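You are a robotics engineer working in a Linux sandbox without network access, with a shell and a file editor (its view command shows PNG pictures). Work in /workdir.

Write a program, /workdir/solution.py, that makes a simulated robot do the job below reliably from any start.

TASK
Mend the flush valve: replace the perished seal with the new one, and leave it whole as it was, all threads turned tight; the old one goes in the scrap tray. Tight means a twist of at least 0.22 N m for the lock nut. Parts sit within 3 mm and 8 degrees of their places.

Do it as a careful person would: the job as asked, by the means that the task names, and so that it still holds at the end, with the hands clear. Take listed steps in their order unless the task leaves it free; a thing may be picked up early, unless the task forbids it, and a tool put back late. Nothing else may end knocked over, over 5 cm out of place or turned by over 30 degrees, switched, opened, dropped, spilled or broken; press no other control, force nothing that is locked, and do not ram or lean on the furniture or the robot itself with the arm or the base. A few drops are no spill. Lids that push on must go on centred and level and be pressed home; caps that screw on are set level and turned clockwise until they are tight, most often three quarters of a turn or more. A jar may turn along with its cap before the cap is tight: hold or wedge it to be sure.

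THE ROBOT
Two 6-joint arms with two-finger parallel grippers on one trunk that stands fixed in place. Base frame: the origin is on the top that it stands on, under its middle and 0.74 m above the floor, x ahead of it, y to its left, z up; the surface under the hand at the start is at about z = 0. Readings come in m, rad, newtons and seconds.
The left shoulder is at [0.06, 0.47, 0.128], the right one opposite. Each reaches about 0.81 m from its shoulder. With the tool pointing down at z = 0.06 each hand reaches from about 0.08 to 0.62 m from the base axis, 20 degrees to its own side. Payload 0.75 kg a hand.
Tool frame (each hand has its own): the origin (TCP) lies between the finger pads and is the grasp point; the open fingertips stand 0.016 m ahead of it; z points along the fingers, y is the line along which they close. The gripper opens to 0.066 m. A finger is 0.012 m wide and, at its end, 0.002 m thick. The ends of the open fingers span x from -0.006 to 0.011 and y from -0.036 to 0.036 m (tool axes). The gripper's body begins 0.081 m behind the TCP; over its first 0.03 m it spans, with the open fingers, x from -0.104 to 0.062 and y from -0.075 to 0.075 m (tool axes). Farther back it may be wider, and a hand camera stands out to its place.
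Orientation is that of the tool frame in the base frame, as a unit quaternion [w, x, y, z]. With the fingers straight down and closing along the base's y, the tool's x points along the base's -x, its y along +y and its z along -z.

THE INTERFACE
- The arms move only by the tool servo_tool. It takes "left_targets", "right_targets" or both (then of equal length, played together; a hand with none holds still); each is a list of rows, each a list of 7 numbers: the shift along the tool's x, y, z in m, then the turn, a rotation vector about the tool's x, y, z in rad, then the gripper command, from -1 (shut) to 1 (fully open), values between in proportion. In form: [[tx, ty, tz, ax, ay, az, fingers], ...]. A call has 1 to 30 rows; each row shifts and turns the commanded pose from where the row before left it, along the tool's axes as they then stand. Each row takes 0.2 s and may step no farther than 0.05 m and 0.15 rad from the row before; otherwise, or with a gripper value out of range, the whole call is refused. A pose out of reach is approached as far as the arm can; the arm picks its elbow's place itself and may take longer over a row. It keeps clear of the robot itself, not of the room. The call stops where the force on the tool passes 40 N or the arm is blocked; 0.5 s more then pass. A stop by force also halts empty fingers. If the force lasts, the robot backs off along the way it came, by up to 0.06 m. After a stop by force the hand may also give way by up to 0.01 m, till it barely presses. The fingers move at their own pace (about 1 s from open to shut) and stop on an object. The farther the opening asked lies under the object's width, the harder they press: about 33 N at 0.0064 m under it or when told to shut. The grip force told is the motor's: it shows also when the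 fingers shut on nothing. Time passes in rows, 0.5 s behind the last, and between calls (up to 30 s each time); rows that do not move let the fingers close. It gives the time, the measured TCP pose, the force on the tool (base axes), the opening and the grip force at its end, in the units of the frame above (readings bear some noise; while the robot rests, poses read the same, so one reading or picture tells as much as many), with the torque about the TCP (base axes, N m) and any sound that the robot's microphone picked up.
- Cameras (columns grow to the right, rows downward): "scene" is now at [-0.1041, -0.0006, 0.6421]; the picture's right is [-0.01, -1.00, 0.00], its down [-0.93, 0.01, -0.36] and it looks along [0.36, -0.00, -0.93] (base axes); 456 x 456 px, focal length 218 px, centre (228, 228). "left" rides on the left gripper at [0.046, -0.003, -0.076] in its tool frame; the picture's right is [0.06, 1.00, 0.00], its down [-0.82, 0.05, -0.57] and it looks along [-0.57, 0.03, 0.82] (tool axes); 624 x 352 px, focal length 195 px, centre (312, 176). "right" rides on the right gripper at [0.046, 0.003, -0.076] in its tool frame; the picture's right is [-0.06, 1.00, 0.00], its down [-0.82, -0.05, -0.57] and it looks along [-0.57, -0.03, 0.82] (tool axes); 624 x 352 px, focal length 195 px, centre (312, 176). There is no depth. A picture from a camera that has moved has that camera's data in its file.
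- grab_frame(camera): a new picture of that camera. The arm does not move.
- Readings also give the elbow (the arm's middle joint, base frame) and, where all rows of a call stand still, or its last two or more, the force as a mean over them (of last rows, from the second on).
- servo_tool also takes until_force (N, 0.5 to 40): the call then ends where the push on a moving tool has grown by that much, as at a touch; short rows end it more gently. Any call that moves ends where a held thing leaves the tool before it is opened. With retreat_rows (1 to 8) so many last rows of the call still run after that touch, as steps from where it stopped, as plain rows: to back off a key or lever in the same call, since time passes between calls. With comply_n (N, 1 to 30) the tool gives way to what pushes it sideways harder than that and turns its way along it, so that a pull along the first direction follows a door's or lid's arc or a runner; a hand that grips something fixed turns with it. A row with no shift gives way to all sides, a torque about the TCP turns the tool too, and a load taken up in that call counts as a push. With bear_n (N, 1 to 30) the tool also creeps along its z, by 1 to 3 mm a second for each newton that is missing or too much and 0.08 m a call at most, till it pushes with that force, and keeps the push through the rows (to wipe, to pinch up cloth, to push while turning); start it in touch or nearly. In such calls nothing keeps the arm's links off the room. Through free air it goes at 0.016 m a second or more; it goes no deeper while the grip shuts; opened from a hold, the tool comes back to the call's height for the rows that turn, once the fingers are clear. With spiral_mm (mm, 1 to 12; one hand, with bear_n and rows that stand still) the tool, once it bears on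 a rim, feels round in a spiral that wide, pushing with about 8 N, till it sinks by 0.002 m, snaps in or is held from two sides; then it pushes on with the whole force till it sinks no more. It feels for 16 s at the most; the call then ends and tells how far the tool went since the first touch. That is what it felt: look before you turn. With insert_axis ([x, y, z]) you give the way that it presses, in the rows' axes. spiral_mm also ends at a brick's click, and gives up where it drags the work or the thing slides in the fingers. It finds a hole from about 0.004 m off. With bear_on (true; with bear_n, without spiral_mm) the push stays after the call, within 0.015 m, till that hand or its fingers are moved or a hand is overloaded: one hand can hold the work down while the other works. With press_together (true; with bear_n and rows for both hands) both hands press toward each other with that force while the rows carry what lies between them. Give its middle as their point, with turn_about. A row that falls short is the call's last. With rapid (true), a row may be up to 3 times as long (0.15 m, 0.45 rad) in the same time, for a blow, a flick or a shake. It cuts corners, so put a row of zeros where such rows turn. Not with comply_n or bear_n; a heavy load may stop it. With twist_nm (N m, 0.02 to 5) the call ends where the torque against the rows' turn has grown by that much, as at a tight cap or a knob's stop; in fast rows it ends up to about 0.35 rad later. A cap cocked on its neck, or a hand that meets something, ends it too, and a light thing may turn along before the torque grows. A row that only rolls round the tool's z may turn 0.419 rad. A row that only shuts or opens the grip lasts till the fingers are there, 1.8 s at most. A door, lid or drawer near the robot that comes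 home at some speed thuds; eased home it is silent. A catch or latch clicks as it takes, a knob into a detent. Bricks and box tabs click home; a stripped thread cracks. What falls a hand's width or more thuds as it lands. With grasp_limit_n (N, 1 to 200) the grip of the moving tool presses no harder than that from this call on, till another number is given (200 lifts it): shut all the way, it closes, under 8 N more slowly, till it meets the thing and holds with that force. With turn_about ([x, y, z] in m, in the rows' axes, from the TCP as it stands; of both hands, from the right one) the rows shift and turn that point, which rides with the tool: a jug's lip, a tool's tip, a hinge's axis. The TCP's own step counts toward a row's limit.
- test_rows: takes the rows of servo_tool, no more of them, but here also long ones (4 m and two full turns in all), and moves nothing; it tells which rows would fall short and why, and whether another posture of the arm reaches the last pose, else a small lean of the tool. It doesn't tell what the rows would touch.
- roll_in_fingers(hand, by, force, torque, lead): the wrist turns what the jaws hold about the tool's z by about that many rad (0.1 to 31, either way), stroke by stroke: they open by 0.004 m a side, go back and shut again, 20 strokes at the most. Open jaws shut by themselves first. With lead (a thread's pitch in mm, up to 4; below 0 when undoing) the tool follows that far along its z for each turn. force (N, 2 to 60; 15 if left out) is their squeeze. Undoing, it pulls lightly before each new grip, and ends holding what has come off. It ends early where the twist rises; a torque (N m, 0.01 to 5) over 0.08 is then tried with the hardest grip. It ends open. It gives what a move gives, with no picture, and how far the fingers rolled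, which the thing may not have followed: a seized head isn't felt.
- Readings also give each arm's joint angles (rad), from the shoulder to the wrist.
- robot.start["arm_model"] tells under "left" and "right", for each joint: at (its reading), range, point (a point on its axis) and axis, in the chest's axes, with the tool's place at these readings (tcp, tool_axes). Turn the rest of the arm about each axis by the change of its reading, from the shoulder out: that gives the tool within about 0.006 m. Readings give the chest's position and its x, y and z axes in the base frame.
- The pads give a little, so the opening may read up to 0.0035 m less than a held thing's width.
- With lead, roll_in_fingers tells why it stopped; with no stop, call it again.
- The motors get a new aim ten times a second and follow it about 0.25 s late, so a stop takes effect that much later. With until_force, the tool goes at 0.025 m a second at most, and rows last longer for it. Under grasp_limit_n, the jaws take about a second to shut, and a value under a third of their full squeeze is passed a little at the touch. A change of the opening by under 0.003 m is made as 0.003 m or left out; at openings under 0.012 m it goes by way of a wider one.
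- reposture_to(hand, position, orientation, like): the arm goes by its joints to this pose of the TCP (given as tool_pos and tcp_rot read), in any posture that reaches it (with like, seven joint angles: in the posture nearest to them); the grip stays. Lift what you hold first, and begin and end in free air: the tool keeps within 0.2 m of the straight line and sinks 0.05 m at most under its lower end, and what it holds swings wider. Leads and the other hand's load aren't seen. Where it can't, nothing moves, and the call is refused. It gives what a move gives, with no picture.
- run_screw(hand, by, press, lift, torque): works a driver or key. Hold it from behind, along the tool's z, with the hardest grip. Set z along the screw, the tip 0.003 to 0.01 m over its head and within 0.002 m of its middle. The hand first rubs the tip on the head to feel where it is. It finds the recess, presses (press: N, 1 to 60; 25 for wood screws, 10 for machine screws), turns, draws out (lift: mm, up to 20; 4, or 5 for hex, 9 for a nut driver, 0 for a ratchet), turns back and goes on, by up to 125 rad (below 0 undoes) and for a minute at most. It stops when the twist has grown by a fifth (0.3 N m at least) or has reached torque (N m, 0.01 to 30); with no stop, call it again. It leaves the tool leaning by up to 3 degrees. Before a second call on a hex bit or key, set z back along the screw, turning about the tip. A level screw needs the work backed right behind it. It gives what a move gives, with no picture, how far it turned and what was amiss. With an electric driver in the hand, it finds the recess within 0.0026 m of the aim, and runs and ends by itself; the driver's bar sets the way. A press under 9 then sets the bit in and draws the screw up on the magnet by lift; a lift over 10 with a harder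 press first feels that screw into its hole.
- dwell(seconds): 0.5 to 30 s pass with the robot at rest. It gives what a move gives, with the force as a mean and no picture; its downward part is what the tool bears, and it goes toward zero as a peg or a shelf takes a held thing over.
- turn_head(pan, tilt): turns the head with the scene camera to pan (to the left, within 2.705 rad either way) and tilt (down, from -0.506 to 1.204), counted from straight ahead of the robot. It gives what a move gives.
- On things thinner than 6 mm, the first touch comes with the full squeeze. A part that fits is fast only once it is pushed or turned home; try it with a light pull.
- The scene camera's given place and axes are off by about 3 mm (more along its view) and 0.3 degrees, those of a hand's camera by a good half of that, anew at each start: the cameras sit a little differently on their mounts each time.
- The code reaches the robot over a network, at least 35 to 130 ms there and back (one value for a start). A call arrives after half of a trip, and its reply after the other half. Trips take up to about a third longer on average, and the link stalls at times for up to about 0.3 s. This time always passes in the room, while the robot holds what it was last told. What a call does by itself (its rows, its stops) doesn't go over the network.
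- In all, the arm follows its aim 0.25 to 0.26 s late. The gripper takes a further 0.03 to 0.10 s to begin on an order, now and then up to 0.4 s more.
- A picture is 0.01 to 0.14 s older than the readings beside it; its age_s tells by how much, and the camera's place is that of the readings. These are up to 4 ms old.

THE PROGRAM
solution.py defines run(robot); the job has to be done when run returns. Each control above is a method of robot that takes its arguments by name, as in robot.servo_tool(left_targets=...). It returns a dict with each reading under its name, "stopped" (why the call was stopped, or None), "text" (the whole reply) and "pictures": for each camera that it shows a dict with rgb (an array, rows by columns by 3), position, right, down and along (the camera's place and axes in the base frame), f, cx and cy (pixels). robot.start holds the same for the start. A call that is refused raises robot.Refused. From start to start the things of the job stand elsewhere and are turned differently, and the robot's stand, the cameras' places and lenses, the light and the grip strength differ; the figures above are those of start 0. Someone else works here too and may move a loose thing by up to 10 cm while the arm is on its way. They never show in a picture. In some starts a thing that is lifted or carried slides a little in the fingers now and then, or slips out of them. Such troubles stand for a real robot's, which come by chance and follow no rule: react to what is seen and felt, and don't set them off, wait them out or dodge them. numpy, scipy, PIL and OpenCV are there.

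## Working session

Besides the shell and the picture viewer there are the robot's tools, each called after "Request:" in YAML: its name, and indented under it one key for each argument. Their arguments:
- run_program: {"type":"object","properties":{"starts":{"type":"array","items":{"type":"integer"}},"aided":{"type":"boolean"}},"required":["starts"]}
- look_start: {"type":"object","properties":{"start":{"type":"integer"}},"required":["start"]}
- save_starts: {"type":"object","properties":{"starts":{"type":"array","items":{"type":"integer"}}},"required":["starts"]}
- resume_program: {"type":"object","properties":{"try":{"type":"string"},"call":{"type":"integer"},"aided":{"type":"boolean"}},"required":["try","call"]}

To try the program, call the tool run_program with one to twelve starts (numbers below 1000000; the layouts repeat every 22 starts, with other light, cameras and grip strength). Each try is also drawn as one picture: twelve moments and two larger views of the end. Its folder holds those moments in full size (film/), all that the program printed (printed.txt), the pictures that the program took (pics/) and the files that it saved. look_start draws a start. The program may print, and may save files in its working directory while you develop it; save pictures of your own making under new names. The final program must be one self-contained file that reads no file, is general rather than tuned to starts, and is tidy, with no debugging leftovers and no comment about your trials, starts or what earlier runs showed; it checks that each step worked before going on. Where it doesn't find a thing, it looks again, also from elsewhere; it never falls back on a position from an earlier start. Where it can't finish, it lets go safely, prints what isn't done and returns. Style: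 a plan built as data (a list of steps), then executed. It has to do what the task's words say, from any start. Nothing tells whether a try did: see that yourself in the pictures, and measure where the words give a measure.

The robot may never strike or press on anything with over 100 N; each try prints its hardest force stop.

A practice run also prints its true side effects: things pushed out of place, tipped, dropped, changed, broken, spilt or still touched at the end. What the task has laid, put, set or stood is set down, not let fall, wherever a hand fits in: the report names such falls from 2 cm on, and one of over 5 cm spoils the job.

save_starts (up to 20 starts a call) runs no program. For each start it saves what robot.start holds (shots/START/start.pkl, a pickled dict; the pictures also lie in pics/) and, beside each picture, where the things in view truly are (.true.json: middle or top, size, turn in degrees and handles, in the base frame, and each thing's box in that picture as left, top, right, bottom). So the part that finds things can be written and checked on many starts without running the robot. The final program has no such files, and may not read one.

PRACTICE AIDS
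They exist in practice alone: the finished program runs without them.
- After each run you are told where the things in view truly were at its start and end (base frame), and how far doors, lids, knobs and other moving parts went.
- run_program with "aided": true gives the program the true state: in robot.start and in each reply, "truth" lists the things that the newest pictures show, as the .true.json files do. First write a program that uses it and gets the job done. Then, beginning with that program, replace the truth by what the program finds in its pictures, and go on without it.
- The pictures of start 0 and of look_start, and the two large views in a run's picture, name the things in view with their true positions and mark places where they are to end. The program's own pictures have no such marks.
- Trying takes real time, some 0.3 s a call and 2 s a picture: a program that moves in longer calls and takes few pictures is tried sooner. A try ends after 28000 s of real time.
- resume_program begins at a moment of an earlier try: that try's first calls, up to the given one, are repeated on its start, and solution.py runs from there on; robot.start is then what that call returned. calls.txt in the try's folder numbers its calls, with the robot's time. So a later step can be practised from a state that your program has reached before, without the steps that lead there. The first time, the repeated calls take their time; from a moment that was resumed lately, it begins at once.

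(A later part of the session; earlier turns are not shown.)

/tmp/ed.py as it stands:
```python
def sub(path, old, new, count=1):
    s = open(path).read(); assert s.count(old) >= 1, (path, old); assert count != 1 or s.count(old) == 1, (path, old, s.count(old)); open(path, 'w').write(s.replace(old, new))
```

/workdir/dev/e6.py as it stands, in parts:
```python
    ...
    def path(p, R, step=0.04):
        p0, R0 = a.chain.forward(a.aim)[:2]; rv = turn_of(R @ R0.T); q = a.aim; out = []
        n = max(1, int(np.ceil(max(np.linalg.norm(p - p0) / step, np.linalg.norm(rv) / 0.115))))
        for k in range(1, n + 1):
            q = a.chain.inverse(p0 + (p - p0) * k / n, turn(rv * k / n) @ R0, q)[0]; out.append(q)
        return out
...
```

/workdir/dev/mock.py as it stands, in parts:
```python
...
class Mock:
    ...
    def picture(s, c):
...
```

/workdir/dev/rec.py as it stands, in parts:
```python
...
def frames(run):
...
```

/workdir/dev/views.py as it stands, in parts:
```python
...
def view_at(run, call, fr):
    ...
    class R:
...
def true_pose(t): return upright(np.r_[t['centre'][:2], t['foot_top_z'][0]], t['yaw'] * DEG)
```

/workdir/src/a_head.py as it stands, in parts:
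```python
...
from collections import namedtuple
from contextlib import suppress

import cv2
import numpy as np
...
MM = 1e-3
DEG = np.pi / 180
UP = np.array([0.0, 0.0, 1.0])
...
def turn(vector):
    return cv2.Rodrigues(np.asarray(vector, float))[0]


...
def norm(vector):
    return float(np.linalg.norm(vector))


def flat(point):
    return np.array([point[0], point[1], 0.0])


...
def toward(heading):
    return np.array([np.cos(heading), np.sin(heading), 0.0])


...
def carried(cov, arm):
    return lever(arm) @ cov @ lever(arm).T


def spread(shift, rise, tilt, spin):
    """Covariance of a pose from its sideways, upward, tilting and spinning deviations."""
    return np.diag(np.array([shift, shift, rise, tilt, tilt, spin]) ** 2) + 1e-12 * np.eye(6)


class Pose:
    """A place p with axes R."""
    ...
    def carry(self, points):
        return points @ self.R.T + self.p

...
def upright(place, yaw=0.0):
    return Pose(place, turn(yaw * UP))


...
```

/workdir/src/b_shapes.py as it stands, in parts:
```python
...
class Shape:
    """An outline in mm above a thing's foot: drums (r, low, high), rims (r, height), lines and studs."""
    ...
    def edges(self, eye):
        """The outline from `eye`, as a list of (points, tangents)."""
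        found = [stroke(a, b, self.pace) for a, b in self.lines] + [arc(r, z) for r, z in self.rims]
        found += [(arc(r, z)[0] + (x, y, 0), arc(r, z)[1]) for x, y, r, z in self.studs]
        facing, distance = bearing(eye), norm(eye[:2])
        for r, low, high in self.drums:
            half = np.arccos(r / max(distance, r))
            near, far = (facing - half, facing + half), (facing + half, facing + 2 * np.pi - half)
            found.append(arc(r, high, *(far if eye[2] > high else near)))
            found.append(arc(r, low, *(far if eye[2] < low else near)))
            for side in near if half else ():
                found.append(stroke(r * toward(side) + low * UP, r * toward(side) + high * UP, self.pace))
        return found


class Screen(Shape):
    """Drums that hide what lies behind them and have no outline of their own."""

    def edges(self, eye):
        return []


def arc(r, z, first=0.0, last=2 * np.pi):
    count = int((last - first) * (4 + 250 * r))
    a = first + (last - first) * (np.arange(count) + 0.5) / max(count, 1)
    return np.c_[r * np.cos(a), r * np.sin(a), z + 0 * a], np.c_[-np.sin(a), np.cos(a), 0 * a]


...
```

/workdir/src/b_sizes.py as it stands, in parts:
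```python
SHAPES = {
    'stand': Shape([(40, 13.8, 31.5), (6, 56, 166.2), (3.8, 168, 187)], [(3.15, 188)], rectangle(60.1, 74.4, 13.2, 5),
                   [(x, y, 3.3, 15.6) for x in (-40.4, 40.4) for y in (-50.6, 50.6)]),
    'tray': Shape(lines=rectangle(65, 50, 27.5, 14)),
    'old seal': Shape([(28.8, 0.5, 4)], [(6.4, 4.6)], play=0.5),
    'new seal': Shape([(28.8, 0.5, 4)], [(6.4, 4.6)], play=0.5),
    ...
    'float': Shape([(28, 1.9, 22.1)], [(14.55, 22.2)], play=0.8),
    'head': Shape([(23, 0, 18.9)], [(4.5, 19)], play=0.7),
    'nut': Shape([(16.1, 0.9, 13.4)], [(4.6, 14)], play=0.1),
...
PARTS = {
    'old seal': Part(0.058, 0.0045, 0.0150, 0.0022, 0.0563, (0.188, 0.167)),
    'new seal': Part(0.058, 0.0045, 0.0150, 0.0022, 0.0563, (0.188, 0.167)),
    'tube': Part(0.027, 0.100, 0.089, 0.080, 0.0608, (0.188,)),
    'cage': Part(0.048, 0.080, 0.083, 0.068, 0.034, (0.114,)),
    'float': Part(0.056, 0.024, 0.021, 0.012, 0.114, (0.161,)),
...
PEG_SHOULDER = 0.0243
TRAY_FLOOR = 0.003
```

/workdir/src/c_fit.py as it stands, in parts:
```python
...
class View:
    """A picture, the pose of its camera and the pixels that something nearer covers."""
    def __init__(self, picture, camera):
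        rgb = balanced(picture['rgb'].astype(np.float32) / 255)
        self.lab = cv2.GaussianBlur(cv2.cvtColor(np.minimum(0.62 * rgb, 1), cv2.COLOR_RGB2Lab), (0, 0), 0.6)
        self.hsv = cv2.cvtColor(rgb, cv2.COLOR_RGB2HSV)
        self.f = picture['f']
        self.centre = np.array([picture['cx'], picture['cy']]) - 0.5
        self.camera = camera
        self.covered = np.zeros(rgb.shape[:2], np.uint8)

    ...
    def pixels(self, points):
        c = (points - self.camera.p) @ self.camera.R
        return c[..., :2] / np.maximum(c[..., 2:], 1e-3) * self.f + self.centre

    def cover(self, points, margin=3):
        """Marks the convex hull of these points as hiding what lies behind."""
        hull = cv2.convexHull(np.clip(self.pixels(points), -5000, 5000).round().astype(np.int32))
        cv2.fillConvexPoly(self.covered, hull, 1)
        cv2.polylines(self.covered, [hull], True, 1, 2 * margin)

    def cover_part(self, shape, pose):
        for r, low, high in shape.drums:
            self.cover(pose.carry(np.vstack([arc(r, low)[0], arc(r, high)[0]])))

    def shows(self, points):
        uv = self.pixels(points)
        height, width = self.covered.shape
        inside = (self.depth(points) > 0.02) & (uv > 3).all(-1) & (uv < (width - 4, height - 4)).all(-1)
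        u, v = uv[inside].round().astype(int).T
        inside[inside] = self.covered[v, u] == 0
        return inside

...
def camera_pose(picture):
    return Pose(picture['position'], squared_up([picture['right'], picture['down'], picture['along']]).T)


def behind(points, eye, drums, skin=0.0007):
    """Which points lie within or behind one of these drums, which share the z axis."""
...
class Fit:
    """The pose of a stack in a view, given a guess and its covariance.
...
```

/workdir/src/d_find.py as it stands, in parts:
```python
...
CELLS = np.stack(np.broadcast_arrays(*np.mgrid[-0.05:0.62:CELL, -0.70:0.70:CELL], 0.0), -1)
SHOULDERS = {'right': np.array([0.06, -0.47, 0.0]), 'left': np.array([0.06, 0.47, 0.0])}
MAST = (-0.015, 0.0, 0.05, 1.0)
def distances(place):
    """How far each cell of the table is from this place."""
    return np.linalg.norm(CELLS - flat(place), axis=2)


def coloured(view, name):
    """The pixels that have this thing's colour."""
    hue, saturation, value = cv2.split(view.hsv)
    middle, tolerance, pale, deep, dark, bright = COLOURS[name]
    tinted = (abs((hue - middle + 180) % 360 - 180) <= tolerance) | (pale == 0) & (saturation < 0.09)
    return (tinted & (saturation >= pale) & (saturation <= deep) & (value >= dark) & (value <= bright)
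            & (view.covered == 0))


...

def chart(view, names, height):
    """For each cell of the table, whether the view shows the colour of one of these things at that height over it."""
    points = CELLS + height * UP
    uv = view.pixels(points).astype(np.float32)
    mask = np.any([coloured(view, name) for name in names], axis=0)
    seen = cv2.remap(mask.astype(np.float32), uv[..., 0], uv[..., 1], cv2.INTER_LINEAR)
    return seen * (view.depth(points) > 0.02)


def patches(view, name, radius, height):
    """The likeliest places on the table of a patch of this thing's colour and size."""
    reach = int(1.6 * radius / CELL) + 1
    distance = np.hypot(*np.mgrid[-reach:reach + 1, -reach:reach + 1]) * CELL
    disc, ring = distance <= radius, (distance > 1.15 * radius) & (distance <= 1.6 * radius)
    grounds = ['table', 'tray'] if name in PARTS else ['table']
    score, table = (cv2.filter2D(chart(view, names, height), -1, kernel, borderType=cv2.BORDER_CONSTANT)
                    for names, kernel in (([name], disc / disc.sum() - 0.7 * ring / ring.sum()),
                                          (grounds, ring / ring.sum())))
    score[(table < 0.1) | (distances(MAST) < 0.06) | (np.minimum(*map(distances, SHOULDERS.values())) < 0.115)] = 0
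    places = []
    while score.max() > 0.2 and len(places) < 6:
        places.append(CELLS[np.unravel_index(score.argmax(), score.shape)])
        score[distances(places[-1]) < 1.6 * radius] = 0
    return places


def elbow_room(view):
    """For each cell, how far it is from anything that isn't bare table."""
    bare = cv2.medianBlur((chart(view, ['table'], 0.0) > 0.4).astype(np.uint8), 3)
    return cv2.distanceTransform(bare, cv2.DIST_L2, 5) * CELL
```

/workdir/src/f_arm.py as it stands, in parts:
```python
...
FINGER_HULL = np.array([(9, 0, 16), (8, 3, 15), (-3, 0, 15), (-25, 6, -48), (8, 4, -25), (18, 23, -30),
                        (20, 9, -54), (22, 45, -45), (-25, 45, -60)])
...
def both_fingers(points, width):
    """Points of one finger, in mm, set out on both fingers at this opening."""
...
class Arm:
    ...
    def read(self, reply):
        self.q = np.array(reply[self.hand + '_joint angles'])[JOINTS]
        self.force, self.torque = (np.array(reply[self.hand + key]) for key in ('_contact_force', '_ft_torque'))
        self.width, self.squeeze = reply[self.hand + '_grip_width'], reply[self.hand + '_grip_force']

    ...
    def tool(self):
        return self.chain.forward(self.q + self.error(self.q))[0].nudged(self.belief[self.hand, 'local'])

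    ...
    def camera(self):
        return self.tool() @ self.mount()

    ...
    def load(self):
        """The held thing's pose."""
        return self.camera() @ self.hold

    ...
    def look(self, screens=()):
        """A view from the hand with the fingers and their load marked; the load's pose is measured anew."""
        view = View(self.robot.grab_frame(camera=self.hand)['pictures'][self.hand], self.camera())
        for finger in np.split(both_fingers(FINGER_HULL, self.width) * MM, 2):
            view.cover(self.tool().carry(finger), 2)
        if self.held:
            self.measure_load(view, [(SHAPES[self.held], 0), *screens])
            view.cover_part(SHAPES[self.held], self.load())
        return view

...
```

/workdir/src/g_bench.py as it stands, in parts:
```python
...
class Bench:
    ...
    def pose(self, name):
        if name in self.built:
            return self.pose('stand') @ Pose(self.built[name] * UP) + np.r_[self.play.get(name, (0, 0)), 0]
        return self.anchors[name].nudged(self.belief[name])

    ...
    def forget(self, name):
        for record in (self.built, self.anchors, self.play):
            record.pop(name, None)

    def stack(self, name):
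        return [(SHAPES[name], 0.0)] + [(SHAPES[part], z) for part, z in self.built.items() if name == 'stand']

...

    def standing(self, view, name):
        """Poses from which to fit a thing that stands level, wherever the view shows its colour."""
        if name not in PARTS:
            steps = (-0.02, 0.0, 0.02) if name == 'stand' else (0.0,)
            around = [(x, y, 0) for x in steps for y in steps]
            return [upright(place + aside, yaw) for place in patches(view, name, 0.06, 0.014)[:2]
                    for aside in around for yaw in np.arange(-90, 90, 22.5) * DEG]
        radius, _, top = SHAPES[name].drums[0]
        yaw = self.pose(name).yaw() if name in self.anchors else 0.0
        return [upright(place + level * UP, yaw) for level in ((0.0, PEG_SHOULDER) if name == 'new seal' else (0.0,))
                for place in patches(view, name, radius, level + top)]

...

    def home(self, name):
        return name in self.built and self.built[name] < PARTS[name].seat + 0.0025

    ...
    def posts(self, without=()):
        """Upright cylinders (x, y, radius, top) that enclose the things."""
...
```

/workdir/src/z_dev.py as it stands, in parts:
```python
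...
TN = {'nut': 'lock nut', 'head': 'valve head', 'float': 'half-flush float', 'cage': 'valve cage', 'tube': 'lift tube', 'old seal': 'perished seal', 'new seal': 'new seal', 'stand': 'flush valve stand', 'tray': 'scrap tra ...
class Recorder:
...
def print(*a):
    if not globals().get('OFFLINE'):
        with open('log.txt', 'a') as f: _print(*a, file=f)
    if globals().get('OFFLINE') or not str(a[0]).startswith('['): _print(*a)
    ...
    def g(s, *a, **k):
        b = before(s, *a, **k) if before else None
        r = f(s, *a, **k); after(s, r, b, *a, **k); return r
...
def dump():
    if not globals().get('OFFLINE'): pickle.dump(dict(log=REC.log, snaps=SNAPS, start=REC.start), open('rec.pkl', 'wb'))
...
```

```bash
cd /workdir; sed -n '/^\[243 /,/STEP 8/p' runs/015_start8/log.txt | cut -c1-175; echo;  sed -n '/DROPPED old seal/,/out of reach/p' runs/015_start8/log.txt | cut -c1-175; echo; sed -n '/DROPPED old seal/,/cannot get/p' runs/015_start16/log.txt | cut -c1-175
```

```text
[243 364s]   take tube tilt -50 w 0.0258 gf 29.6 F [-3.8 -2.9 -0.5] T [ -4. -11.  -3.]
[244 366s]   move [ 277.5 -224.6   53.3] miss [ 0.6  0.5 -2.4] F [-0.2 -0.8 -4.3] foot 56.5
[245 -1s]   load tube ov0.88 sh0.50 su2 n112 grip [64.4  0.4 61. ] [-44.1  -0.2] [ 195.6 -256.5   55. ] y-176 t96.3 T(239 -242 4 y-57 t99)
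[246 369s] STOPPED stopped in row 8 (right hand): the held thing left the tool; the commanded pose is now the measured one
While trying to take off the tube: the tube slipped out of the fingers.
[246 369s] RECOVER tube snapshot 111
[248 371s]   move [ 284.2 -236.1  130. ] miss [-0.7 -0.  -2.6] F [-0.9  0.  -3.8] 
[250 375s]   move [  34.9 -148.2  232.7] miss [-1.  -1.9 -1.1] F [0.5 6.7 2.5] 
[251 -1s]   sight stand True ov0.94 sh0.44 su2 n534 moved [-0.1  0.  -0.8] [  36.6 -148.1   -0.3] y1 t0.4 T(35 -150 0 y90 t0)
[251 -1s]   search_rod tube None T(263 -167 -19 y80 t98)
[252 381s]   move [ 299.9 -423.2  320. ] miss [ 0.2 -1.6 -0.6] F [-4.   0.5 -5.6] 
[254 -1s]   search tube True [  18.5 -351.1    8.5] y5 t22.7 T(263 -167 -19 y80 t98)
[255 390s]   move [  13.  -332.6  170. ] miss [ 2.3  0.2 -0.6] F [ 2.9 -1.7 -3.7] 
[256 -1s]   search tube False  T(263 -167 -19 y80 t98)
[257 393s]   move [  13.  -332.6  240. ] miss [-1.5 -0.6 -0.1] F [ 0.7 -2.7 -3.2] 
[258 -1s]   search tube True [ 221.3 -151.5   19.2] y151 t94.2 T(263 -167 -19 y80 t98)
[259 401s]   move [ 307.6 -166.2   61.9] miss [ 7.2 -0.3  2. ] F [-7.7 -4.6  0. ] 
[260 -1s]   sight tube True ov0.93 sh0.70 su5 n162 moved [-4.1 -5.   8.9] [ 217.8 -156.4   27.3] y157 t96.0 T(263 -167 -19 y80 t98)
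[261 402s]   move [ 304.5 -167.4   47.3] miss [ 0.9 -0.4  0.9] F [1. 0. 3.] 
[262 -1s]   sight tube True ov0.93 sh0.68 su0 n153 moved [-0.1 -0.1  0. ] [ 217.7 -156.5   27.3] y157 t95.9 T(263 -167 -19 y80 t98)
[263 404s]   move [ 304.4 -167.5   22.6] miss [ 1.2 -0.8  0.3] F [ 2.1 -0.1  1.4] 
[264 -1s]   sight tube True ov0.86 sh0.64 su2 n125 moved [-0.1  0.  -0.1] [ 217.6 -156.5   27.4] y156 t96.2 T(263 -167 -19 y80 t98)
[267 406s]   settle 3 calls [ 1.2 -0.9  0.9] -> [0.6 0.8 0.8] lean [  9.2   1.  -10.6]
[268 408s]   take tube tilt -50 w 0.0253 gf 28.3 F [ 0.  -0.6 -0.7] T [-3.  5.  2.]
[269 409s]   move [ 305.2 -166.5   52.8] miss [ 0.8  0.9 -1.5] F [ 1.  -0.5 -4. ] foot 56.3
[270 -1s]   load tube ov0.81 sh0.34 su6 n112 grip [63.6  0.3 63.2] [-43.6   0. ] [ 217.2 -152.9   53.8] y159 t95.9 T(264 -165 9 y79 t98)
[271 414s]   move [ 315.8 -282.8  111.5] miss [-2.1 -1.3 -1. ] F [-0.6  1.4  2. ] foot 21.0
[272 -1s]   load tube ov0.87 sh0.62 su8 n114 grip [63.6  0.3 63.7] [-43.8   0. ] [ 319.8 -280.3   20.7] y22 t0.8 T(315 -287 18 y125 t2)
[273 416s]   move [ 315.  -283.1   93.7] miss [-0.6 -0.5 -0.2] F [ 1.6 -0.8  3.6] foot 3.8
[274 417s]   move* [ 315.  -283.1   88.2] miss [0.7 0.2 2.8] F [-0.3 -1.1  6.2] foot 1.4
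[276 419s]   move [ 315.1 -282.6  123.6] miss [-0.1 -0.   4.1] F [-0.2  0.2 -4.1] 
[277 -1s]   sight tube True ov0.95 sh0.66 su6 n91 moved [2.3 0.9 2. ] [ 324.9 -279.3    0.1] y22 t0.1 T(317 -286 0 y125 t0)
[277 -1s] STEP 8 put the old seal in the scrap tray real 1420 offsets [ 16.5  -2.5  11.5   0.3 -32.4  73.8]

[303 446s] DROPPED old seal from [171.7 -74.6  81.5]
While trying to put the old seal in the scrap tray: the old seal was dropped for practice.
[303 446s] RECOVER old seal snapshot 112
[305 447s]   move [172.7 -73.9 130. ] miss [ 2.8  1.4 -4.4] F [ 0.1  0.9 -3.8] 
[307 452s]   move [  35.2 -148.   232.3] miss [ 4.  -2.1 -2.2] F [-0.5  6.6  1.9] 
[308 -1s]   sight stand True ov0.97 sh0.47 su2 n470 moved [-0.7  0.3 -0.4] [  36.8 -148.4   -0.7] y0 t0.4 T(35 -150 0 y90 t0)
[308 -1s]   search_rod old seal None T(142 -89 0 y76 t0)
[309 458s]   move [ 299.9 -423.2  320. ] miss [-0.5  1.6 -2.1] F [-4.5  1.5 -4.7] 
[311 -1s]   search old seal True [138.3 -90.6   0. ] y-0 t0.0 T(142 -89 0 y76 t0)
[312 466s]   move [138.3 -90.6  74.5] miss [1.3 5.  4.6] F [-1.5 -7.1 -0.7] 
[313 -1s]   search old seal True [143.  -86.5   0. ] y-0 t0.0 T(142 -89 0 y76 t0)
[314 470s]   move [146.4 -82.8  60. ] miss [-0.4  0.4 -1.6] F [-0.2  0.4  2.6] 
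[315 -1s]   sight old seal True ov1.00 sh0.37 su0 n104 moved [-0.3 -0.3  0.2] [142.7 -86.9   0. ] y-0 t0.0 T(142 -89 0 y76 t0)
[316 470s]   move [146.1 -83.2  40. ] miss [ 1.5 -0.2 -0.6] F [-0.6  0.9  3.2] 
[317 -1s]   sight old seal True ov1.00 sh0.36 su5 n105 moved [ 0.3 -0.5 -0.3] [142.9 -87.4  -0. ] y-0 t0.1 T(142 -89 0 y76 t0)
[318 472s]   move [146.2 -83.7  15. ] miss [ 1.  -0.5  1.8] F [1.3 0.5 8.9] 
[319 473s]   move* [147.2 -84.2  15.3] miss [0.  0.  1.5] F [-0.8 -0.4  8.4] 
[320 474s]   take old seal tilt 0 w 0.0569 gf 29.2 F [-1.1 -2.2 11.1] T [-17.  -5.  -1.]
[321 475s]   move [148.9 -85.3  46.5] miss [ 0.1 -0.1 -1.4] F [ 0.2  0.  -4.4] foot 28.6
[322 -1s]   load old seal ov0.95 sh0.43 su4 n93 grip [ 5.1  0.2 18. ] [ 2.5 -0.2] [145.4 -89.2  27.1] y-0 t2.3 T(144 -92 28 y75 t0)
[325 480s]   move [303.8  59.   39.8] miss [0.5 2.9 2.4] F [3.9 7.5 0.5] foot 24.4
[326 -1s]   load old seal ov0.97 sh0.51 su3 n92 grip [ 5.1  0.2 17.9] [ 2.1 -0.2] [298.4  63.   24.6] y-57 t0.7 T(299 57 18 y19 t3)
[327 481s]   move [303.7  58.9  21.7] miss [-0.4 -1.2  0.4] F [ 8.  13.   4.2] foot 4.4
[328 482s]   move* [303.7  58.9  16.2] miss [-0.4 -1.2  5.9] F [ -6.6 -15.3   8.9] foot 4.4
[330 485s]   move [303.2  55.7  57.1] miss [-0.3  0.7 -3. ] F [ -6.  -13.1   0. ] 
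[331 -1s]   sight old seal True ov0.97 sh0.39 su4 n104 moved [-1.   0.3  3.5] [296.8  58.4   0.1] y-57 t0.1 T(298 53 0 y19 t0)
While trying to put the old seal in the scrap tray: a pose is out of reach.

[416 675s] DROPPED old seal from [  97.3 -112.7  212.3]
While trying to put the old seal in the scrap tray: the old seal was dropped for practice.
[416 675s] RECOVER old seal snapshot 113
[419 680s]   move [  32.2 -146.1  232.7] miss [ 2.2  4.4 -3.8] F [-0.9  6.1  1.6] 
[420 -1s]   sight stand True ov0.88 sh0.44 su1 n452 moved [ 0.7  0.  -0.1] [  30.9 -146.3   -0.3] y0 t0.4 T(35 -150 0 y90 t0)
[420 -1s]   search_rod old seal None T(103 -118 -3 y165 t155)
[421 686s]   move [ 299.8 -423.1  320. ] miss [-4.8  3.1 -4.4] F [-3.9  0.2 -4.7] 
[423 -1s]   search old seal True [  93.7 -115.    23.8] y108 t115.5 T(103 -118 -3 y165 t155)
[424 694s]   move [  95.6 -115.7   74.5] miss [2.5 6.9 1. ] F [0.3 0.7 1.9] 
[425 -1s]   search old seal True [404.  270.2  14.1] y-8 t14.9 T(103 -118 -3 y165 t155)
[426 702s]   move [ 299.8 -423.1  320. ] miss [-5.4 -1.5 -4.2] F [-3.9 -0.3 -5. ] 
[427 708s]   move [403.  278.8  72.3] miss [-0.1  1.8 -4.4] F [-6.9  2.9 -0.3] 
[428 -1s]   sight old seal False ov0.08 sh0.04 su4 n104 moved [0. 0. 0.] [404.  270.2  14.1] y-8 t14.9 T(103 -118 -3 y165 t155)
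[428 -1s]   search old seal True [214.9 442.3  18.7] y52 t77.8 T(103 -118 -3 y165 t155)
[429 716s]   move [223.  439.7  69.9] miss [ 0.6 -0.5  2.8] F [ 0.7 -1.6  2.5] 
[430 -1s]   sight old seal False ov0.00 sh0.00 su0 n104 moved [0. 0. 0.] [214.9 442.3  18.7] y52 t77.8 T(103 -118 -3 y165 t155)
[430 -1s]   search old seal False  T(103 -118 -3 y165 t155)
[431 720s]   move [299.8 422.9 320. ] miss [-0.1 -2.1 -5.3] F [ 1.3 -1.3 -1.6] 
[433 -1s]   search old seal True [  93.8 -115.    23.7] y108 t115.6 T(103 -118 -3 y165 t155)
[434 729s]   move [  95.7 -115.7   74.5] miss [-3.1  9.3 -0.8] F [0.5 0.9 2.2] 
[435 -1s]   search old seal True [ 70.9 343.3   1.2] y0 t16.6 T(103 -118 -3 y165 t155)
[436 736s]   move [ 299.8 -423.1  320. ] miss [-6.5 -2.4 -5. ] F [-3.   0.5 -5.1] 
[437 742s]   move [ 70.9 341.6  60.6] miss [ 3.1 -0.8  2. ] F [ 0.3 -0.8  3.4] 
[438 -1s]   sight old seal False ov0.01 sh0.00 su0 n105 moved [0. 0. 0.] [ 70.9 343.3   1.2] y0 t16.6 T(103 -118 -3 y165 t155)
[438 -1s]   search old seal True [27.4 82.4 19.7] y12 t32.8 T(103 -118 -3 y165 t155)
[440 752s]   move [28.3 85.4 74. ] miss [ 0.7  1.8 -5. ] F [ 0.5 -2.2  2.9] 
[441 -1s]   sight old seal False ov0.02 sh0.01 su5 n99 moved [0. 0. 0.] [27.4 82.4 19.7] y12 t32.8 T(103 -118 -3 y165 t155)
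[441 -1s]   search old seal False  T(103 -118 -3 y165 t155)
[443 761s]   move [299.8 422.9 320. ] miss [-3.3 -3.3  3.8] F [-3.8 -0.1 -6.3] 
[445 -1s]   search old seal True [181.5 567.4  23.1] y65 t90.9 T(103 -118 -3 y165 t155)
[446 768s]   move [179.5 568.4  74.5] miss [ 4.  -0.8  1.6] F [0.9 0.5 3.2] 
[447 -1s]   search old seal False  T(103 -118 -3 y165 t155)
[448 770s]   move [179.5 568.4 240. ] miss [-1.7 -1.  -2.8] F [-2.9 -0.5 -4.2] 
[449 -1s]   search old seal True [126.5 549.1  25.1] y-43 t87.5 T(103 -118 -3 y165 t155)
While trying to put the old seal in the scrap tray: the left hand cannot get at the old seal.
```

```bash
cd /workdir; cp -r src /tmp/src_015; cat > /tmp/e11.py <<'EOF'
exec(open('/tmp/ed.py').read())
sub('src/b_shapes.py', "'head': Shape([(23, 0, 18.9)], [(4.5, 19)], play=0.7),", "'head': Shape([(23, 0, 18.9)], [(4.5, 19), (14.7, 0)], play=0.7),") if "'head': Shape" in open('src/b_shapes.py').read() else sub('src/b_sizes.py', "'head': Shape([(23, 0, 18.9)], [(4.5, 19)], play=0.7),", "'head': Shape([(23, 0, 18.9)], [(4.5, 19), (14.7, 0)], play=0.7),")
sub('src/b_sizes.py', "TRAY_FLOOR = 0.003", "PLATE_TOP = 0.015\nTRAY_FLOOR = 0.003")
sub('src/b_shapes.py', '''        return found


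class Screen''', '''        return found

    def hulls(self):
        """For each drum, points whose convex hull it is."""
        return [np.vstack([arc(r, low)[0], arc(r, high)[0]]) for r, low, high in self.drums]

    def rested(self, place, axes):
        """The pose with these axes that touches the level of `place` and has its middle above it."""
        points = np.vstack(self.hulls()) @ axes.T
        return Pose(place - flat(axes[:, 2] * self.drums[-1, 2] / 2) - points[:, 2].min() * UP, axes)


class Screen''')
sub('src/c_fit.py', '''    def cover(self, points, margin=3):
        """Marks the convex hull of these points as hiding what lies behind."""
        hull = cv2.convexHull(np.clip(self.pixels(points), -5000, 5000).round().astype(np.int32))
        cv2.fillConvexPoly(self.covered, hull, 1)
        cv2.polylines(self.covered, [hull], True, 1, 2 * margin)

    def cover_part(self, shape, pose):
        for r, low, high in shape.drums:
            self.cover(pose.carry(np.vstack([arc(r, low)[0], arc(r, high)[0]])))
''', '''    def silhouette(self, pose, hulls, margin=0):
        """The pixels within the convex hull of any of these sets of points."""
        mask = np.zeros(self.covered.shape, np.uint8)
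        for points in hulls:
            hull = cv2.convexHull(np.clip(self.pixels(pose.carry(points)), -5000, 5000).round().astype(np.int32))
            cv2.fillConvexPoly(mask, hull, 1)
            cv2.polylines(mask, [hull], True, 1, max(2 * margin, 1))
        return mask > 0

    def cover(self, pose, hulls, margin=3):
        """Marks a thing as hiding what lies behind it."""
        self.covered |= self.silhouette(pose, hulls, margin)
''')
sub('src/c_fit.py', "np.zeros(rgb.shape[:2], np.uint8)", "np.zeros(rgb.shape[:2], bool)")
sub('src/c_fit.py', "inside[inside] = self.covered[v, u] == 0", "inside[inside] = ~self.covered[v, u]")
sub('src/f_arm.py', '''        for finger in np.split(both_fingers(FINGER_HULL, self.width) * MM, 2):
            view.cover(self.tool().carry(finger), 2)
''', '''        view.cover(self.tool(), np.split(both_fingers(FINGER_HULL, self.width) * MM, 2), margin=2)
''')
sub('src/f_arm.py', "view.cover_part(SHAPES[self.held], self.load())", "view.cover(self.load(), SHAPES[self.held].hulls())")
sub('src/d_find.py', '''    return (tinted & (saturation >= pale) & (saturation <= deep) & (value >= dark) & (value <= bright)
            & (view.covered == 0))
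''', '''    return tinted & (saturation >= pale) & (saturation <= deep) & (value >= dark) & (value <= bright) & ~view.covered
''')
sub('src/d_find.py', '''def chart(view''', '''def likeness(view, name, pose):
    """The overlap, from 0 to 1, of a part's silhouette at this pose and the patch of its colour there."""
    inside, seen = view.silhouette(pose, SHAPES[name].hulls()), coloured(view, name)
    near = cv2.distanceTransform((~inside).astype(np.uint8), cv2.DIST_L2, 3) < 0.3 * np.sqrt(inside.sum())
    return (seen & inside).sum() / max((seen & near | inside & ~view.covered).sum(), 30)


def chart(view''')
sub('src/d_find.py', "def patches(view, name, radius, height):", "def patches(view, name, radius, height, area):")
sub('src/d_find.py', '"""The likeliest places on the table of a patch of this thing\'s colour and size."""', '"""The likeliest places in an area of the table of a patch of this thing\'s colour and size."""')
sub('src/d_find.py', "['table', 'tray'] if name", "['table', 'tray', 'stand'] if name")
sub('src/d_find.py', "    score[(table < 0.1) | (distances(MAST) < 0.06) | (np.minimum(*map(distances, SHOULDERS.values())) < 0.115)] = 0\n", "    robot = (distances(MAST) < 0.06) | (np.minimum(*map(distances, SHOULDERS.values())) < 0.115)\n    score[(table < 0.1) | robot | ~area] = 0\n")
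s = open('src/g_bench.py').read()
a, b = s.index('    def standing(self'), s.index('    def home(self')
s = s[:a] + '''    def ways_to_stand(self, view, name, area):
        """Guesses for the stand or the tray, with their covariances, wherever the view shows its colour."""
        steps = (-0.02, 0.0, 0.02) if name == 'stand' else (0.0,)
        for place in patches(view, name, 0.06, 0.014, area)[:2]:
            for x, y, yaw in product(steps, steps, np.arange(-90, 90, 22.5) * DEG):
                yield upright(place + (x, y, 0), yaw), spread(0.008, 0.004, 0.015, 12 * DEG)

    def ways_to_lie(self, view, name, area):
        """The same for a part, which may also lean, lie on its side or be upside down, and be on the stand's plate."""
        shape = SHAPES[name]
        (radius, _, top), (neck, _, end) = shape.drums[[0, -1]]
        ways = [(0.0, 1, 0.015), (0.3, 6, 0.1), (0.7, 8, 0.1)]
        ways += [(np.pi / 2 + np.arctan2(radius - neck, end - top), 12, 0.015)] * int(end > 0.01)
        ways += [(np.pi, 1, 0.015)] * (name in ('head', 'cage'))
        levels = [(0.0, area)] + [(PEG_SHOULDER, area)] * (name == 'new seal')
        if 'stand' in self.anchors:
            levels.append((PLATE_TOP, area & (distances(self.pose('stand').p) < 0.09)))
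        for (level, there), (lean, count, tilt) in product(levels, ways):
            middle = shape.rested(level * UP, turn([lean, 0, 0])).carry((end / 2 if count > 1 else top) * UP)
            for place in patches(view, name, radius, middle[2], there)[:4]:
                for heading in np.arange(count) * 2 * np.pi / count:
                    guess = shape.rested(place + level * UP, turn(lean * toward(heading)))
                    prior = spread(max(0.008, 0.2 * end * np.sin(lean)), 0.003, tilt, 0.18)
                    yield guess, carried(prior, -end / 2 * guess.R[:, 2])

    def search(self, view, name, area=None):
        """Looks for a thing in an area of the table, and believes it to be where it fits best."""
        for other in self.anchors.keys() - {name}:
            for shape, z in self.stack(other):
                view.cover(self.pose(other) @ Pose(z * UP), shape.hulls())
        if area is None:
            area = np.ones(CELLS.shape[:2], bool)
        finds = []
        for guess, prior in (self.ways_to_lie if name in PARTS else self.ways_to_stand)(view, name, area):
            fit = Fit(view, self.stack(name), guess, prior)
            self.debug.append((guess, fit, likeness(view, name, fit.pose) if name in PARTS else 1))
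        return bool(finds)

''' + s[b:]
open('src/g_bench.py', 'w').write(s)
sub('src/a_head.py', "from contextlib import suppress\n", "from contextlib import suppress\nfrom itertools import product\n")
EOF
python3 /tmp/e11.py; cat > dev/fcol.py <<'EOF'
# collects the candidates of the search on recorded frames
import sys,re; args=sys.argv[1:]; sys.argv=['x']
exec(open('/workdir/dev/views.py').read())
OUT=[]
for d in sorted(glob.glob('/workdir/runs/'+args[0])):
    run=os.path.basename(d); F=frames(run); L=open(d+'/log.txt').read(); seen={}
    first=F[min(F)]; p=picture(first); room=elbow_room(View(p,camera_pose(p)))
    for m in re.finditer(r'\[(\d+) -1s\]   (search|sight) (nut|head|float|cage|tube|old seal|new seal) ',L):
        c,name=int(m[1]),m[3]; fr=F[c]; t=fr['truth'].get(TN[name])
        if m[2]=='sight' and (not t or t['tilt']<8): continue
        # the truth of the last picture of this episode
        if t is None or t['centre'][2]>.06:
            later=[F[k]['truth'].get(TN[name]) for k in F if c<k<c+8]; later=[x for x in later if x and x['centre'][2]<.06]; t=later[0] if later else None
        key=(name,fr['cam'],tuple(np.round(np.array(fr['pic']['position'])*30)),tuple(np.round(np.array(fr['pic']['along'])*5)),t and tuple(np.round(np.array(t['centre'])*50)))
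        if key in seen: continue
        seen[key]=1
        job,arm,v=view_at(run,c,fr); b=job.bench; b.forget(name); b.debug=[]
        for k in list(b.anchors):
            tk=fr['truth'].get(TN[k])
            if k in PARTS and (b.pose(k).lean()>.1 or not tk or norm(flat(b.pose(k).p-true_pose(tk).p))>.02) and k!='new seal': b.forget(k)
        area=room>0
        for x,y,*_ in b.posts()[4:]: area|=distances((x,y))<.12
        t0=time.time(); b.search(v,name,area)
        C=[dict(lean=g.lean(),level=np.vstack([g.carry(h) for h in SHAPES[name].hulls()])[:,2].min(),ov=f.overall,sh=f.sharpness,su=f.surprise,like=l,n=f.debug[0].count if hasattr(f,'debug') else 0,mid=f.pose.carry(PARTS[name].height/2*UP),axis=f.pose.R[:,2],dz=f.delta[2]) for g,f,l in b.debug]
        vis=t is not None and bool(v.shows(np.array([t['centre']]))[0])
        OUT.append(dict(run=run,call=c,cam=fr['cam'],name=name,truth=t,vis=vis,C=C,eye=v.camera.p,kind=m[2])); print(run,c,name,len(C),'%.1fs'%(time.time()-t0),flush=True)
pickle.dump(OUT,open(args[1],'wb'))
EOF
export OMP_NUM_THREADS=1 OPENBLAS_NUM_THREADS=1; python3 dev/fcol.py '015_start[035]' /tmp/fa.pkl > /tmp/fa.txt 2>&1 & (python3 dev/fcol.py '015_start[18]*' /tmp/fb.pkl; python3 dev/fcol.py '014_start1[01]7' /tmp/fc.pkl) > /tmp/fb.txt 2>&1 & sleep 100; tail -5 /tmp/fa.txt /tmp/fb.txt
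```

```text
tail: option used in invalid context -- 5
```

```bash
sleep 240; tail -n 4 /tmp/fa.txt; tail -n 4 /tmp/fb.txt; wc -l /tmp/fa.txt /tmp/fb.txt; ls /tmp/f?.pkl
```

```text
015_start5 252 tube 108 2.6s
015_start5 254 tube 149 3.3s
015_start5 291 old seal 40 0.9s
015_start5 293 old seal 59 1.2s
014_start117 131 float 54 1.0s
014_start117 134 float 81 1.4s
014_start117 137 float 81 1.2s
014_start117 249 float 81 1.3s
  72 /tmp/fa.txt
 142 /tmp/fb.txt
 214 total
/tmp/fa.pkl
/tmp/fb.pkl
/tmp/fc.pkl
```

```bash
cd /workdir; cat > dev/fev.py <<'EOF'
import pickle,sys,numpy as np
np.set_printoptions(precision=0,suppress=True,linewidth=200)
D=[x for f in sys.argv[2:] for x in pickle.load(open(f,'rb'))]
def good(x,c):
    t=x['truth']
    if not t: return False
    tilt=np.degrees(np.arccos(np.clip(c['axis'][2],-1,1))); T=t['tilt']
    if x['name'] not in ('head','cage','tube'): T=min(T,180-T); tilt=min(tilt,180-tilt)
    return np.linalg.norm((c['mid']-t['centre'])[:2])<.022 and (abs(tilt-T)<14 or x['cam']=='scene')
merit=eval('lambda c: '+sys.argv[1])
f=lambda c: 'none' if c is None else '%.2f L%3.0f z%2.0f ov%.2f sh%.2f su%2.0f li%.2f n%3d'%(merit(c),np.degrees(c['lean']),c['level']*1e3,c['ov'],c['sh'],min(c['su'],99),c['like'],c['n'])
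for x in D:
    G=max([c for c in x['C'] if good(x,c)],key=merit,default=None); B=max([c for c in x['C'] if not good(x,c)],key=merit,default=None)
    t=x['truth']; flag='ok ' if G and (not B or merit(G)>merit(B)) else '-- ' if not x['vis'] else 'BAD'
    print(flag,x['run'][2]+x['run'][9:],x['call'],x['cam'][0],x['kind'][1],x['name'],t and 't%d z%d'%(t['tilt'],t['centre'][2]*1e3),'| G',f(G),'| B',f(B),'' if B is None else 'd%d'%(np.linalg.norm((B['mid']-t['centre'])[:2])*1e3) if t else B['mid']*1e3)
EOF
python3 dev/fev.py "c['sh']*.5+c['ov']*.5+c['like']-.005*c['su']-.1*(c['lean']>0)-.03*(c['level']>.01)" /tmp/f[abc].pkl > /tmp/ev.txt; cut -c1-3 /tmp/ev.txt | sort | uniq -c; grep BAD /tmp/ev.txt | cut -c5-
```

```text
     91 -- 
     15 BAD
    108 ok 
50 131 r i head t180 z10 | G 0.91 L180 z 0 ov0.59 sh0.37 su 5 li0.56 n116 | B 1.11 L  0 z 0 ov0.74 sh0.37 su 1 li0.56 n100 d1
50 209 r i cage t109 z35 | G 0.67 L111 z 0 ov0.48 sh0.26 su 3 li0.42 n 52 | B 0.89 L 17 z 0 ov0.64 sh0.36 su 2 li0.50 n 36 d230
50 256 r i tube t98 z20 | G 1.52 L 98 z 0 ov0.76 sh0.61 su 4 li0.95 n101 | B 1.59 L 98 z 0 ov1.00 sh0.47 su 1 li0.97 n 20 d203
55 254 r e tube t98 z20 | G none | B 1.11 L  0 z 0 ov0.69 sh0.53 su13 li0.56 n 81 d830
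512 232 l e cage t110 z36 | G 1.16 L111 z 0 ov0.71 sh0.53 su 8 li0.68 n143 | B 1.45 L111 z 0 ov0.93 sh0.67 su 7 li0.78 n 92 d25
512 266 l e cage t110 z36 | G 1.23 L111 z 0 ov0.74 sh0.55 su 4 li0.71 n145 | B 1.50 L111 z 0 ov0.96 sh0.67 su 6 li0.81 n 92 d27
512 295 s e tube t64 z46 | G 1.01 L  0 z 0 ov0.55 sh0.44 su 2 li0.52 n162 | B 1.15 L 98 z 0 ov0.79 sh0.57 su 3 li0.58 n132 d91
512 297 r e tube t64 z46 | G none | B 0.79 L 40 z 0 ov0.65 sh0.20 su12 li0.52 n104 d383
512 299 r e tube t64 z46 | G 0.68 L 40 z 0 ov0.35 sh0.27 su16 li0.56 n153 | B 1.02 L 40 z 0 ov0.50 sh0.28 su 8 li0.77 n155 d17
512 301 r i tube t64 z46 | G 0.70 L 40 z 0 ov0.37 sh0.27 su16 li0.56 n 91 | B 0.94 L 98 z 0 ov0.56 sh0.42 su 4 li0.57 n140 d7
512 317 r e tube t64 z46 | G 0.64 L 40 z 0 ov0.35 sh0.25 su15 li0.51 n156 | B 0.97 L 40 z 0 ov0.50 sh0.28 su10 li0.73 n152 d15
512 322 r e tube t64 z46 | G none | B 0.92 L 98 z 0 ov0.56 sh0.37 su11 li0.61 n125 d10
512 324 r i tube t64 z46 | G 0.84 L 40 z 0 ov0.40 sh0.30 su15 li0.67 n 89 | B 0.90 L 98 z 0 ov0.38 sh0.28 su 4 li0.69 n112 d11
58 125 r i head t90 z23 | G 0.84 L 90 z 0 ov0.35 sh0.12 su 2 li0.72 n116 | B 0.99 L  0 z 0 ov0.39 sh0.17 su 3 li0.72 n100 d5
58 264 r i tube t98 z20 | G 1.04 L 98 z 0 ov0.54 sh0.17 su 3 li0.80 n122 | B 1.07 L 98 z 0 ov0.55 sh0.36 su 4 li0.74 n 89 d31
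```

```bash
cd /workdir; grep '^ok' /tmp/ev.txt | cut -c5- | sed 's/| B \([0-9.]*\) .* d/| B \1 d/' | awk '{print}' | cut -c1-100 | awk 'NR%1==0' | sort -t'G' -k2 -n | head -48; echo; grep '^--' /tmp/ev.txt | cut -c5- | sed 's/| G .* | B/B/' | sort -t'B' -k2 -n -r | head -24
```

```text
58 143 r i head t90 z23 | G 0.91 L 90 z 0 ov0.35 sh0.15 su 5 li0.78 n116 | B 0.88 d5
58 241 r i tube t98 z20 | G 1.05 L 98 z 0 ov0.41 sh0.27 su 2 li0.81 n 87 | B 0.96 d15
58 171 r i float t20 z21 | G 1.19 L 17 z 0 ov0.92 sh0.57 su 3 li0.55 n119 | B 0.78 d9
512 320 s e tube t64 z46 | G 1.25 L 98 z 0 ov0.90 sh0.70 su 4 li0.57 n163 | B 1.13 d69
512 235 r e cage t110 z36 | G 1.27 L111 z 0 ov0.87 sh0.47 su 4 li0.72 n139 | B 1.25 d295
512 223 r e cage t110 z36 | G 1.29 L111 z 0 ov0.86 sh0.52 su 5 li0.73 n160 | B 1.24 d482
516 373 r e tube t98 z20 | G 1.32 L 98 z 0 ov0.74 sh0.46 su 6 li0.85 n137 | B 0.85 d740
516 339 r i cage t110 z36 | G 1.35 L111 z 0 ov0.73 sh0.53 su 2 li0.83 n118 | B 0.89 d52
53 87 s e nut t0 z7 | G 1.36 L 90 z 0 ov1.00 sh0.98 su 2 li0.48 n 55 | B 1.13 d834
516 346 r i cage t110 z36 | G 1.37 L111 z 0 ov0.79 sh0.58 su 4 li0.81 n133 | B 1.00 d2
55 142 r i head t180 z10 | G 1.37 L180 z 0 ov1.00 sh0.88 su 6 li0.56 n116 | B 1.17 d4
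50 127 r i head t180 z10 | G 1.38 L180 z 0 ov0.99 sh0.72 su 2 li0.64 n116 | B 1.15 d1
512 237 r e cage t110 z36 | G 1.38 L111 z 0 ov0.91 sh0.54 su 3 li0.76 n139 | B 0.95 d6
516 321 r i cage t110 z36 | G 1.38 L111 z 0 ov0.78 sh0.59 su 4 li0.81 n129 | B 0.95 d14
516 337 r i cage t110 z36 | G 1.38 L111 z 0 ov0.77 sh0.59 su 4 li0.82 n129 | B 0.95 d2
516 425 r e old seal t155 z14 | G 1.38 L 17 z 0 ov0.92 sh0.33 su 6 li0.88 n105 | B 1.10 d505
516 285 r i float t90 z28 | G 1.39 L 90 z 0 ov0.97 sh0.46 su22 li0.88 n 78 | B 0.69 d2
516 435 r e old seal t155 z14 | G 1.39 L 17 z 0 ov0.93 sh0.35 su 6 li0.88 n104 | B 1.10 d499
55 205 r i cage t110 z36 | G 1.39 L111 z 0 ov0.78 sh0.69 su 9 li0.80 n142 | B 0.90 d4
55 221 r i cage t110 z36 | G 1.39 L111 z 0 ov0.75 sh0.65 su 1 li0.79 n121 | B 0.88 d3
58 169 r i float t20 z21 | G 1.39 L 17 z 0 ov1.00 sh0.64 su 2 li0.68 n125 | B 0.94 d1
512 221 r e cage t110 z36 | G 1.40 L111 z 0 ov0.95 sh0.57 su 6 li0.76 n 96 | B 0.98 d5
55 212 r i cage t110 z36 | G 1.40 L111 z 0 ov0.74 sh0.69 su 1 li0.80 n129 | B 0.89 d28
58 121 r e head t90 z23 | G 1.40 L 90 z 0 ov1.00 sh0.42 su 0 li0.79 n116 | B 1.03 d10
50 125 r e head t180 z10 | G 1.42 L180 z 0 ov0.97 sh0.71 su 1 li0.69 n116 | B 1.27 d2
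512 173 r e float t0 z12 | G 1.42 L  0 z 0 ov0.95 sh0.57 su 1 li0.67 n125 | B 1.07 d1
516 323 r i cage t110 z36 | G 1.42 L111 z 0 ov0.79 sh0.60 su 2 li0.83 n115 | B 0.90 d51
4117 134 r i float t16 z19 | G 1.44 L 17 z 0 ov0.99 sh0.75 su 1 li0.67 n125 | B 0.85 d1
4117 249 r i float t16 z19 | G 1.44 L 17 z 0 ov0.98 sh0.76 su 2 li0.67 n125 | B 0.72 d45
512 101 s e nut t0 z22 | G 1.44 L  0 z15 ov1.00 sh0.67 su 1 li0.63 n 36 | B 1.24 d369
55 291 s e old seal t0 z2 | G 1.44 L  0 z 0 ov1.00 sh0.99 su 0 li0.45 n104 | B 0.77 d424
58 311 s e old seal t0 z2 | G 1.45 L  0 z 0 ov1.00 sh0.87 su 0 li0.51 n101 | B 1.02 d24
58 123 r i head t90 z23 | G 1.46 L 90 z 0 ov0.91 sh0.33 su 7 li0.97 n116 | B 1.03 d2
58 165 r e float t20 z21 | G 1.46 L 17 z 0 ov0.99 sh0.64 su 4 li0.76 n126 | B 1.11 d6
512 227 r e cage t110 z36 | G 1.47 L111 z 0 ov0.91 sh0.63 su 1 li0.80 n 93 | B 1.12 d12
516 283 r i float t90 z28 | G 1.47 L 90 z 0 ov1.00 sh0.47 su21 li0.94 n 78 | B 0.93 d4
516 317 r e cage t110 z36 | G 1.47 L111 z 0 ov0.90 sh0.59 su 3 li0.84 n135 | B 1.25 d438
55 219 r i cage t110 z36 | G 1.47 L111 z 0 ov0.85 sh0.77 su11 li0.81 n146 | B 0.90 d6
55 228 r i cage t110 z36 | G 1.47 L111 z 0 ov0.84 sh0.75 su 8 li0.82 n146 | B 0.95 d7
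58 167 r i float t20 z21 | G 1.47 L 17 z 0 ov1.00 sh0.66 su 4 li0.76 n125 | B 1.17 d5
58 313 r e old seal t0 z2 | G 1.47 L  0 z 0 ov1.00 sh0.40 su 1 li0.78 n105 | B 1.26 d480
516 277 r e float t90 z28 | G 1.48 L 90 z 0 ov1.00 sh0.45 su17 li0.95 n 78 | B 1.02 d10
516 423 s e old seal t155 z14 | G 1.48 L 17 z 0 ov1.00 sh0.76 su 3 li0.72 n 92 | B 0.94 d559
50 337 r e old seal t155 z14 | G 1.49 L 17 z 0 ov0.93 sh0.52 su 3 li0.88 n104 | B 1.11 d6
516 319 r e cage t110 z36 | G 1.49 L111 z 0 ov0.93 sh0.59 su 3 li0.84 n137 | B 1.02 d1
516 371 s e tube t98 z20 | G 1.49 L 98 z 0 ov0.99 sh0.71 su12 li0.80 n132 | B 1.35 d25
58 233 s e tube t98 z20 | G 1.49 L 98 z 0 ov0.94 sh0.67 su 3 li0.80 n 63 | B 1.12 d230
4117 137 r i float t16 z19 | G 1.50 L 17 z 0 ov1.00 sh0.72 su 2 li0.75 n126 | B 1.08 d1

50 166 s e float None B 1.67 L  0 z 0 ov1.00 sh0.93 su 0 li0.71 n125 [ 165. -220.   10.]
55 162 s e float None B 1.62 L  0 z 0 ov1.00 sh0.96 su 0 li0.64 n125 [ 192. -234.   10.]
50 168 r e float None B 1.62 L  0 z 0 ov1.00 sh0.76 su 0 li0.74 n125 [ 165. -219.   12.]
55 164 r e float None B 1.61 L  0 z 0 ov0.98 sh0.79 su 1 li0.72 n126 [ 187. -233.   12.]
53 189 r e float None B 1.59 L  0 z 0 ov1.00 sh0.71 su 0 li0.73 n126 [ 262. -350.   12.]
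53 305 r e old seal None B 1.58 L  0 z 0 ov1.00 sh0.62 su 1 li0.78 n104 [207. -63.   2.]
53 148 r e head None B 1.54 L 40 z 0 ov1.00 sh0.72 su 4 li0.80 n 23 [ 348. -334.   23.]
55 124 r e head None B 1.51 L180 z 0 ov1.00 sh0.94 su 3 li0.65 n116 [ 265. -213.    7.]
53 303 s e old seal None B 1.50 L  0 z 0 ov1.00 sh0.96 su 0 li0.52 n105 [201. -58.   2.]
53 228 r e cage None B 1.50 L  0 z 0 ov0.86 sh0.65 su 1 li0.75 n198 [ 384. -298.   40.]
53 187 s e float None B 1.48 L  0 z 0 ov1.00 sh0.89 su 0 li0.54 n125 [ 263. -344.   10.]
53 133 s e head None B 1.42 L  0 z 0 ov0.97 sh0.64 su 0 li0.62 n100 [ 354. -321.   10.]
55 120 s e head None B 1.41 L180 z 0 ov1.00 sh0.87 su 3 li0.59 n116 [ 270. -212.    7.]
53 263 s e tube None B 1.39 L 40 z 0 ov0.88 sh0.70 su 7 li0.74 n162 [ 126. -300.   53.]
53 140 s e head None B 1.37 L  0 z 0 ov0.98 sh0.69 su 1 li0.53 n100 [ 354. -320.   10.]
53 226 s e cage None B 1.35 L  0 z 0 ov0.97 sh0.78 su 5 li0.50 n178 [ 386. -292.   36.]
53 137 r e head None B 1.35 L180 z 0 ov1.00 sh0.77 su 3 li0.58 n116 [ 353. -328.    6.]
53 130 r e head None B 1.35 L180 z 0 ov1.00 sh0.77 su 4 li0.58 n116 [ 353. -328.    6.]
516 162 s e nut None B 1.31 L 40 z 0 ov1.00 sh1.00 su 1 li0.41 n 25 [184. 548.  15.]
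55 122 r e head None B 1.30 L180 z 0 ov0.94 sh0.75 su 2 li0.57 n116 [ 265. -214.   10.]
53 128 r e head None B 1.30 L180 z 0 ov1.00 sh0.67 su 1 li0.57 n117 [ 353. -328.    8.]
53 126 s e head None B 1.28 L 40 z 0 ov0.96 sh0.77 su 1 li0.52 n101 [ 351. -318.   22.]
55 92 r e nut None B 1.21 L 90 z 0 ov0.84 sh0.82 su 8 li0.52 n 32 [ 222. -579.   18.]
512 229 r e cage t110 z36 B 1.19 L 40 z 0 ov0.76 sh0.27 su10 li0.83 n 50 d241
```

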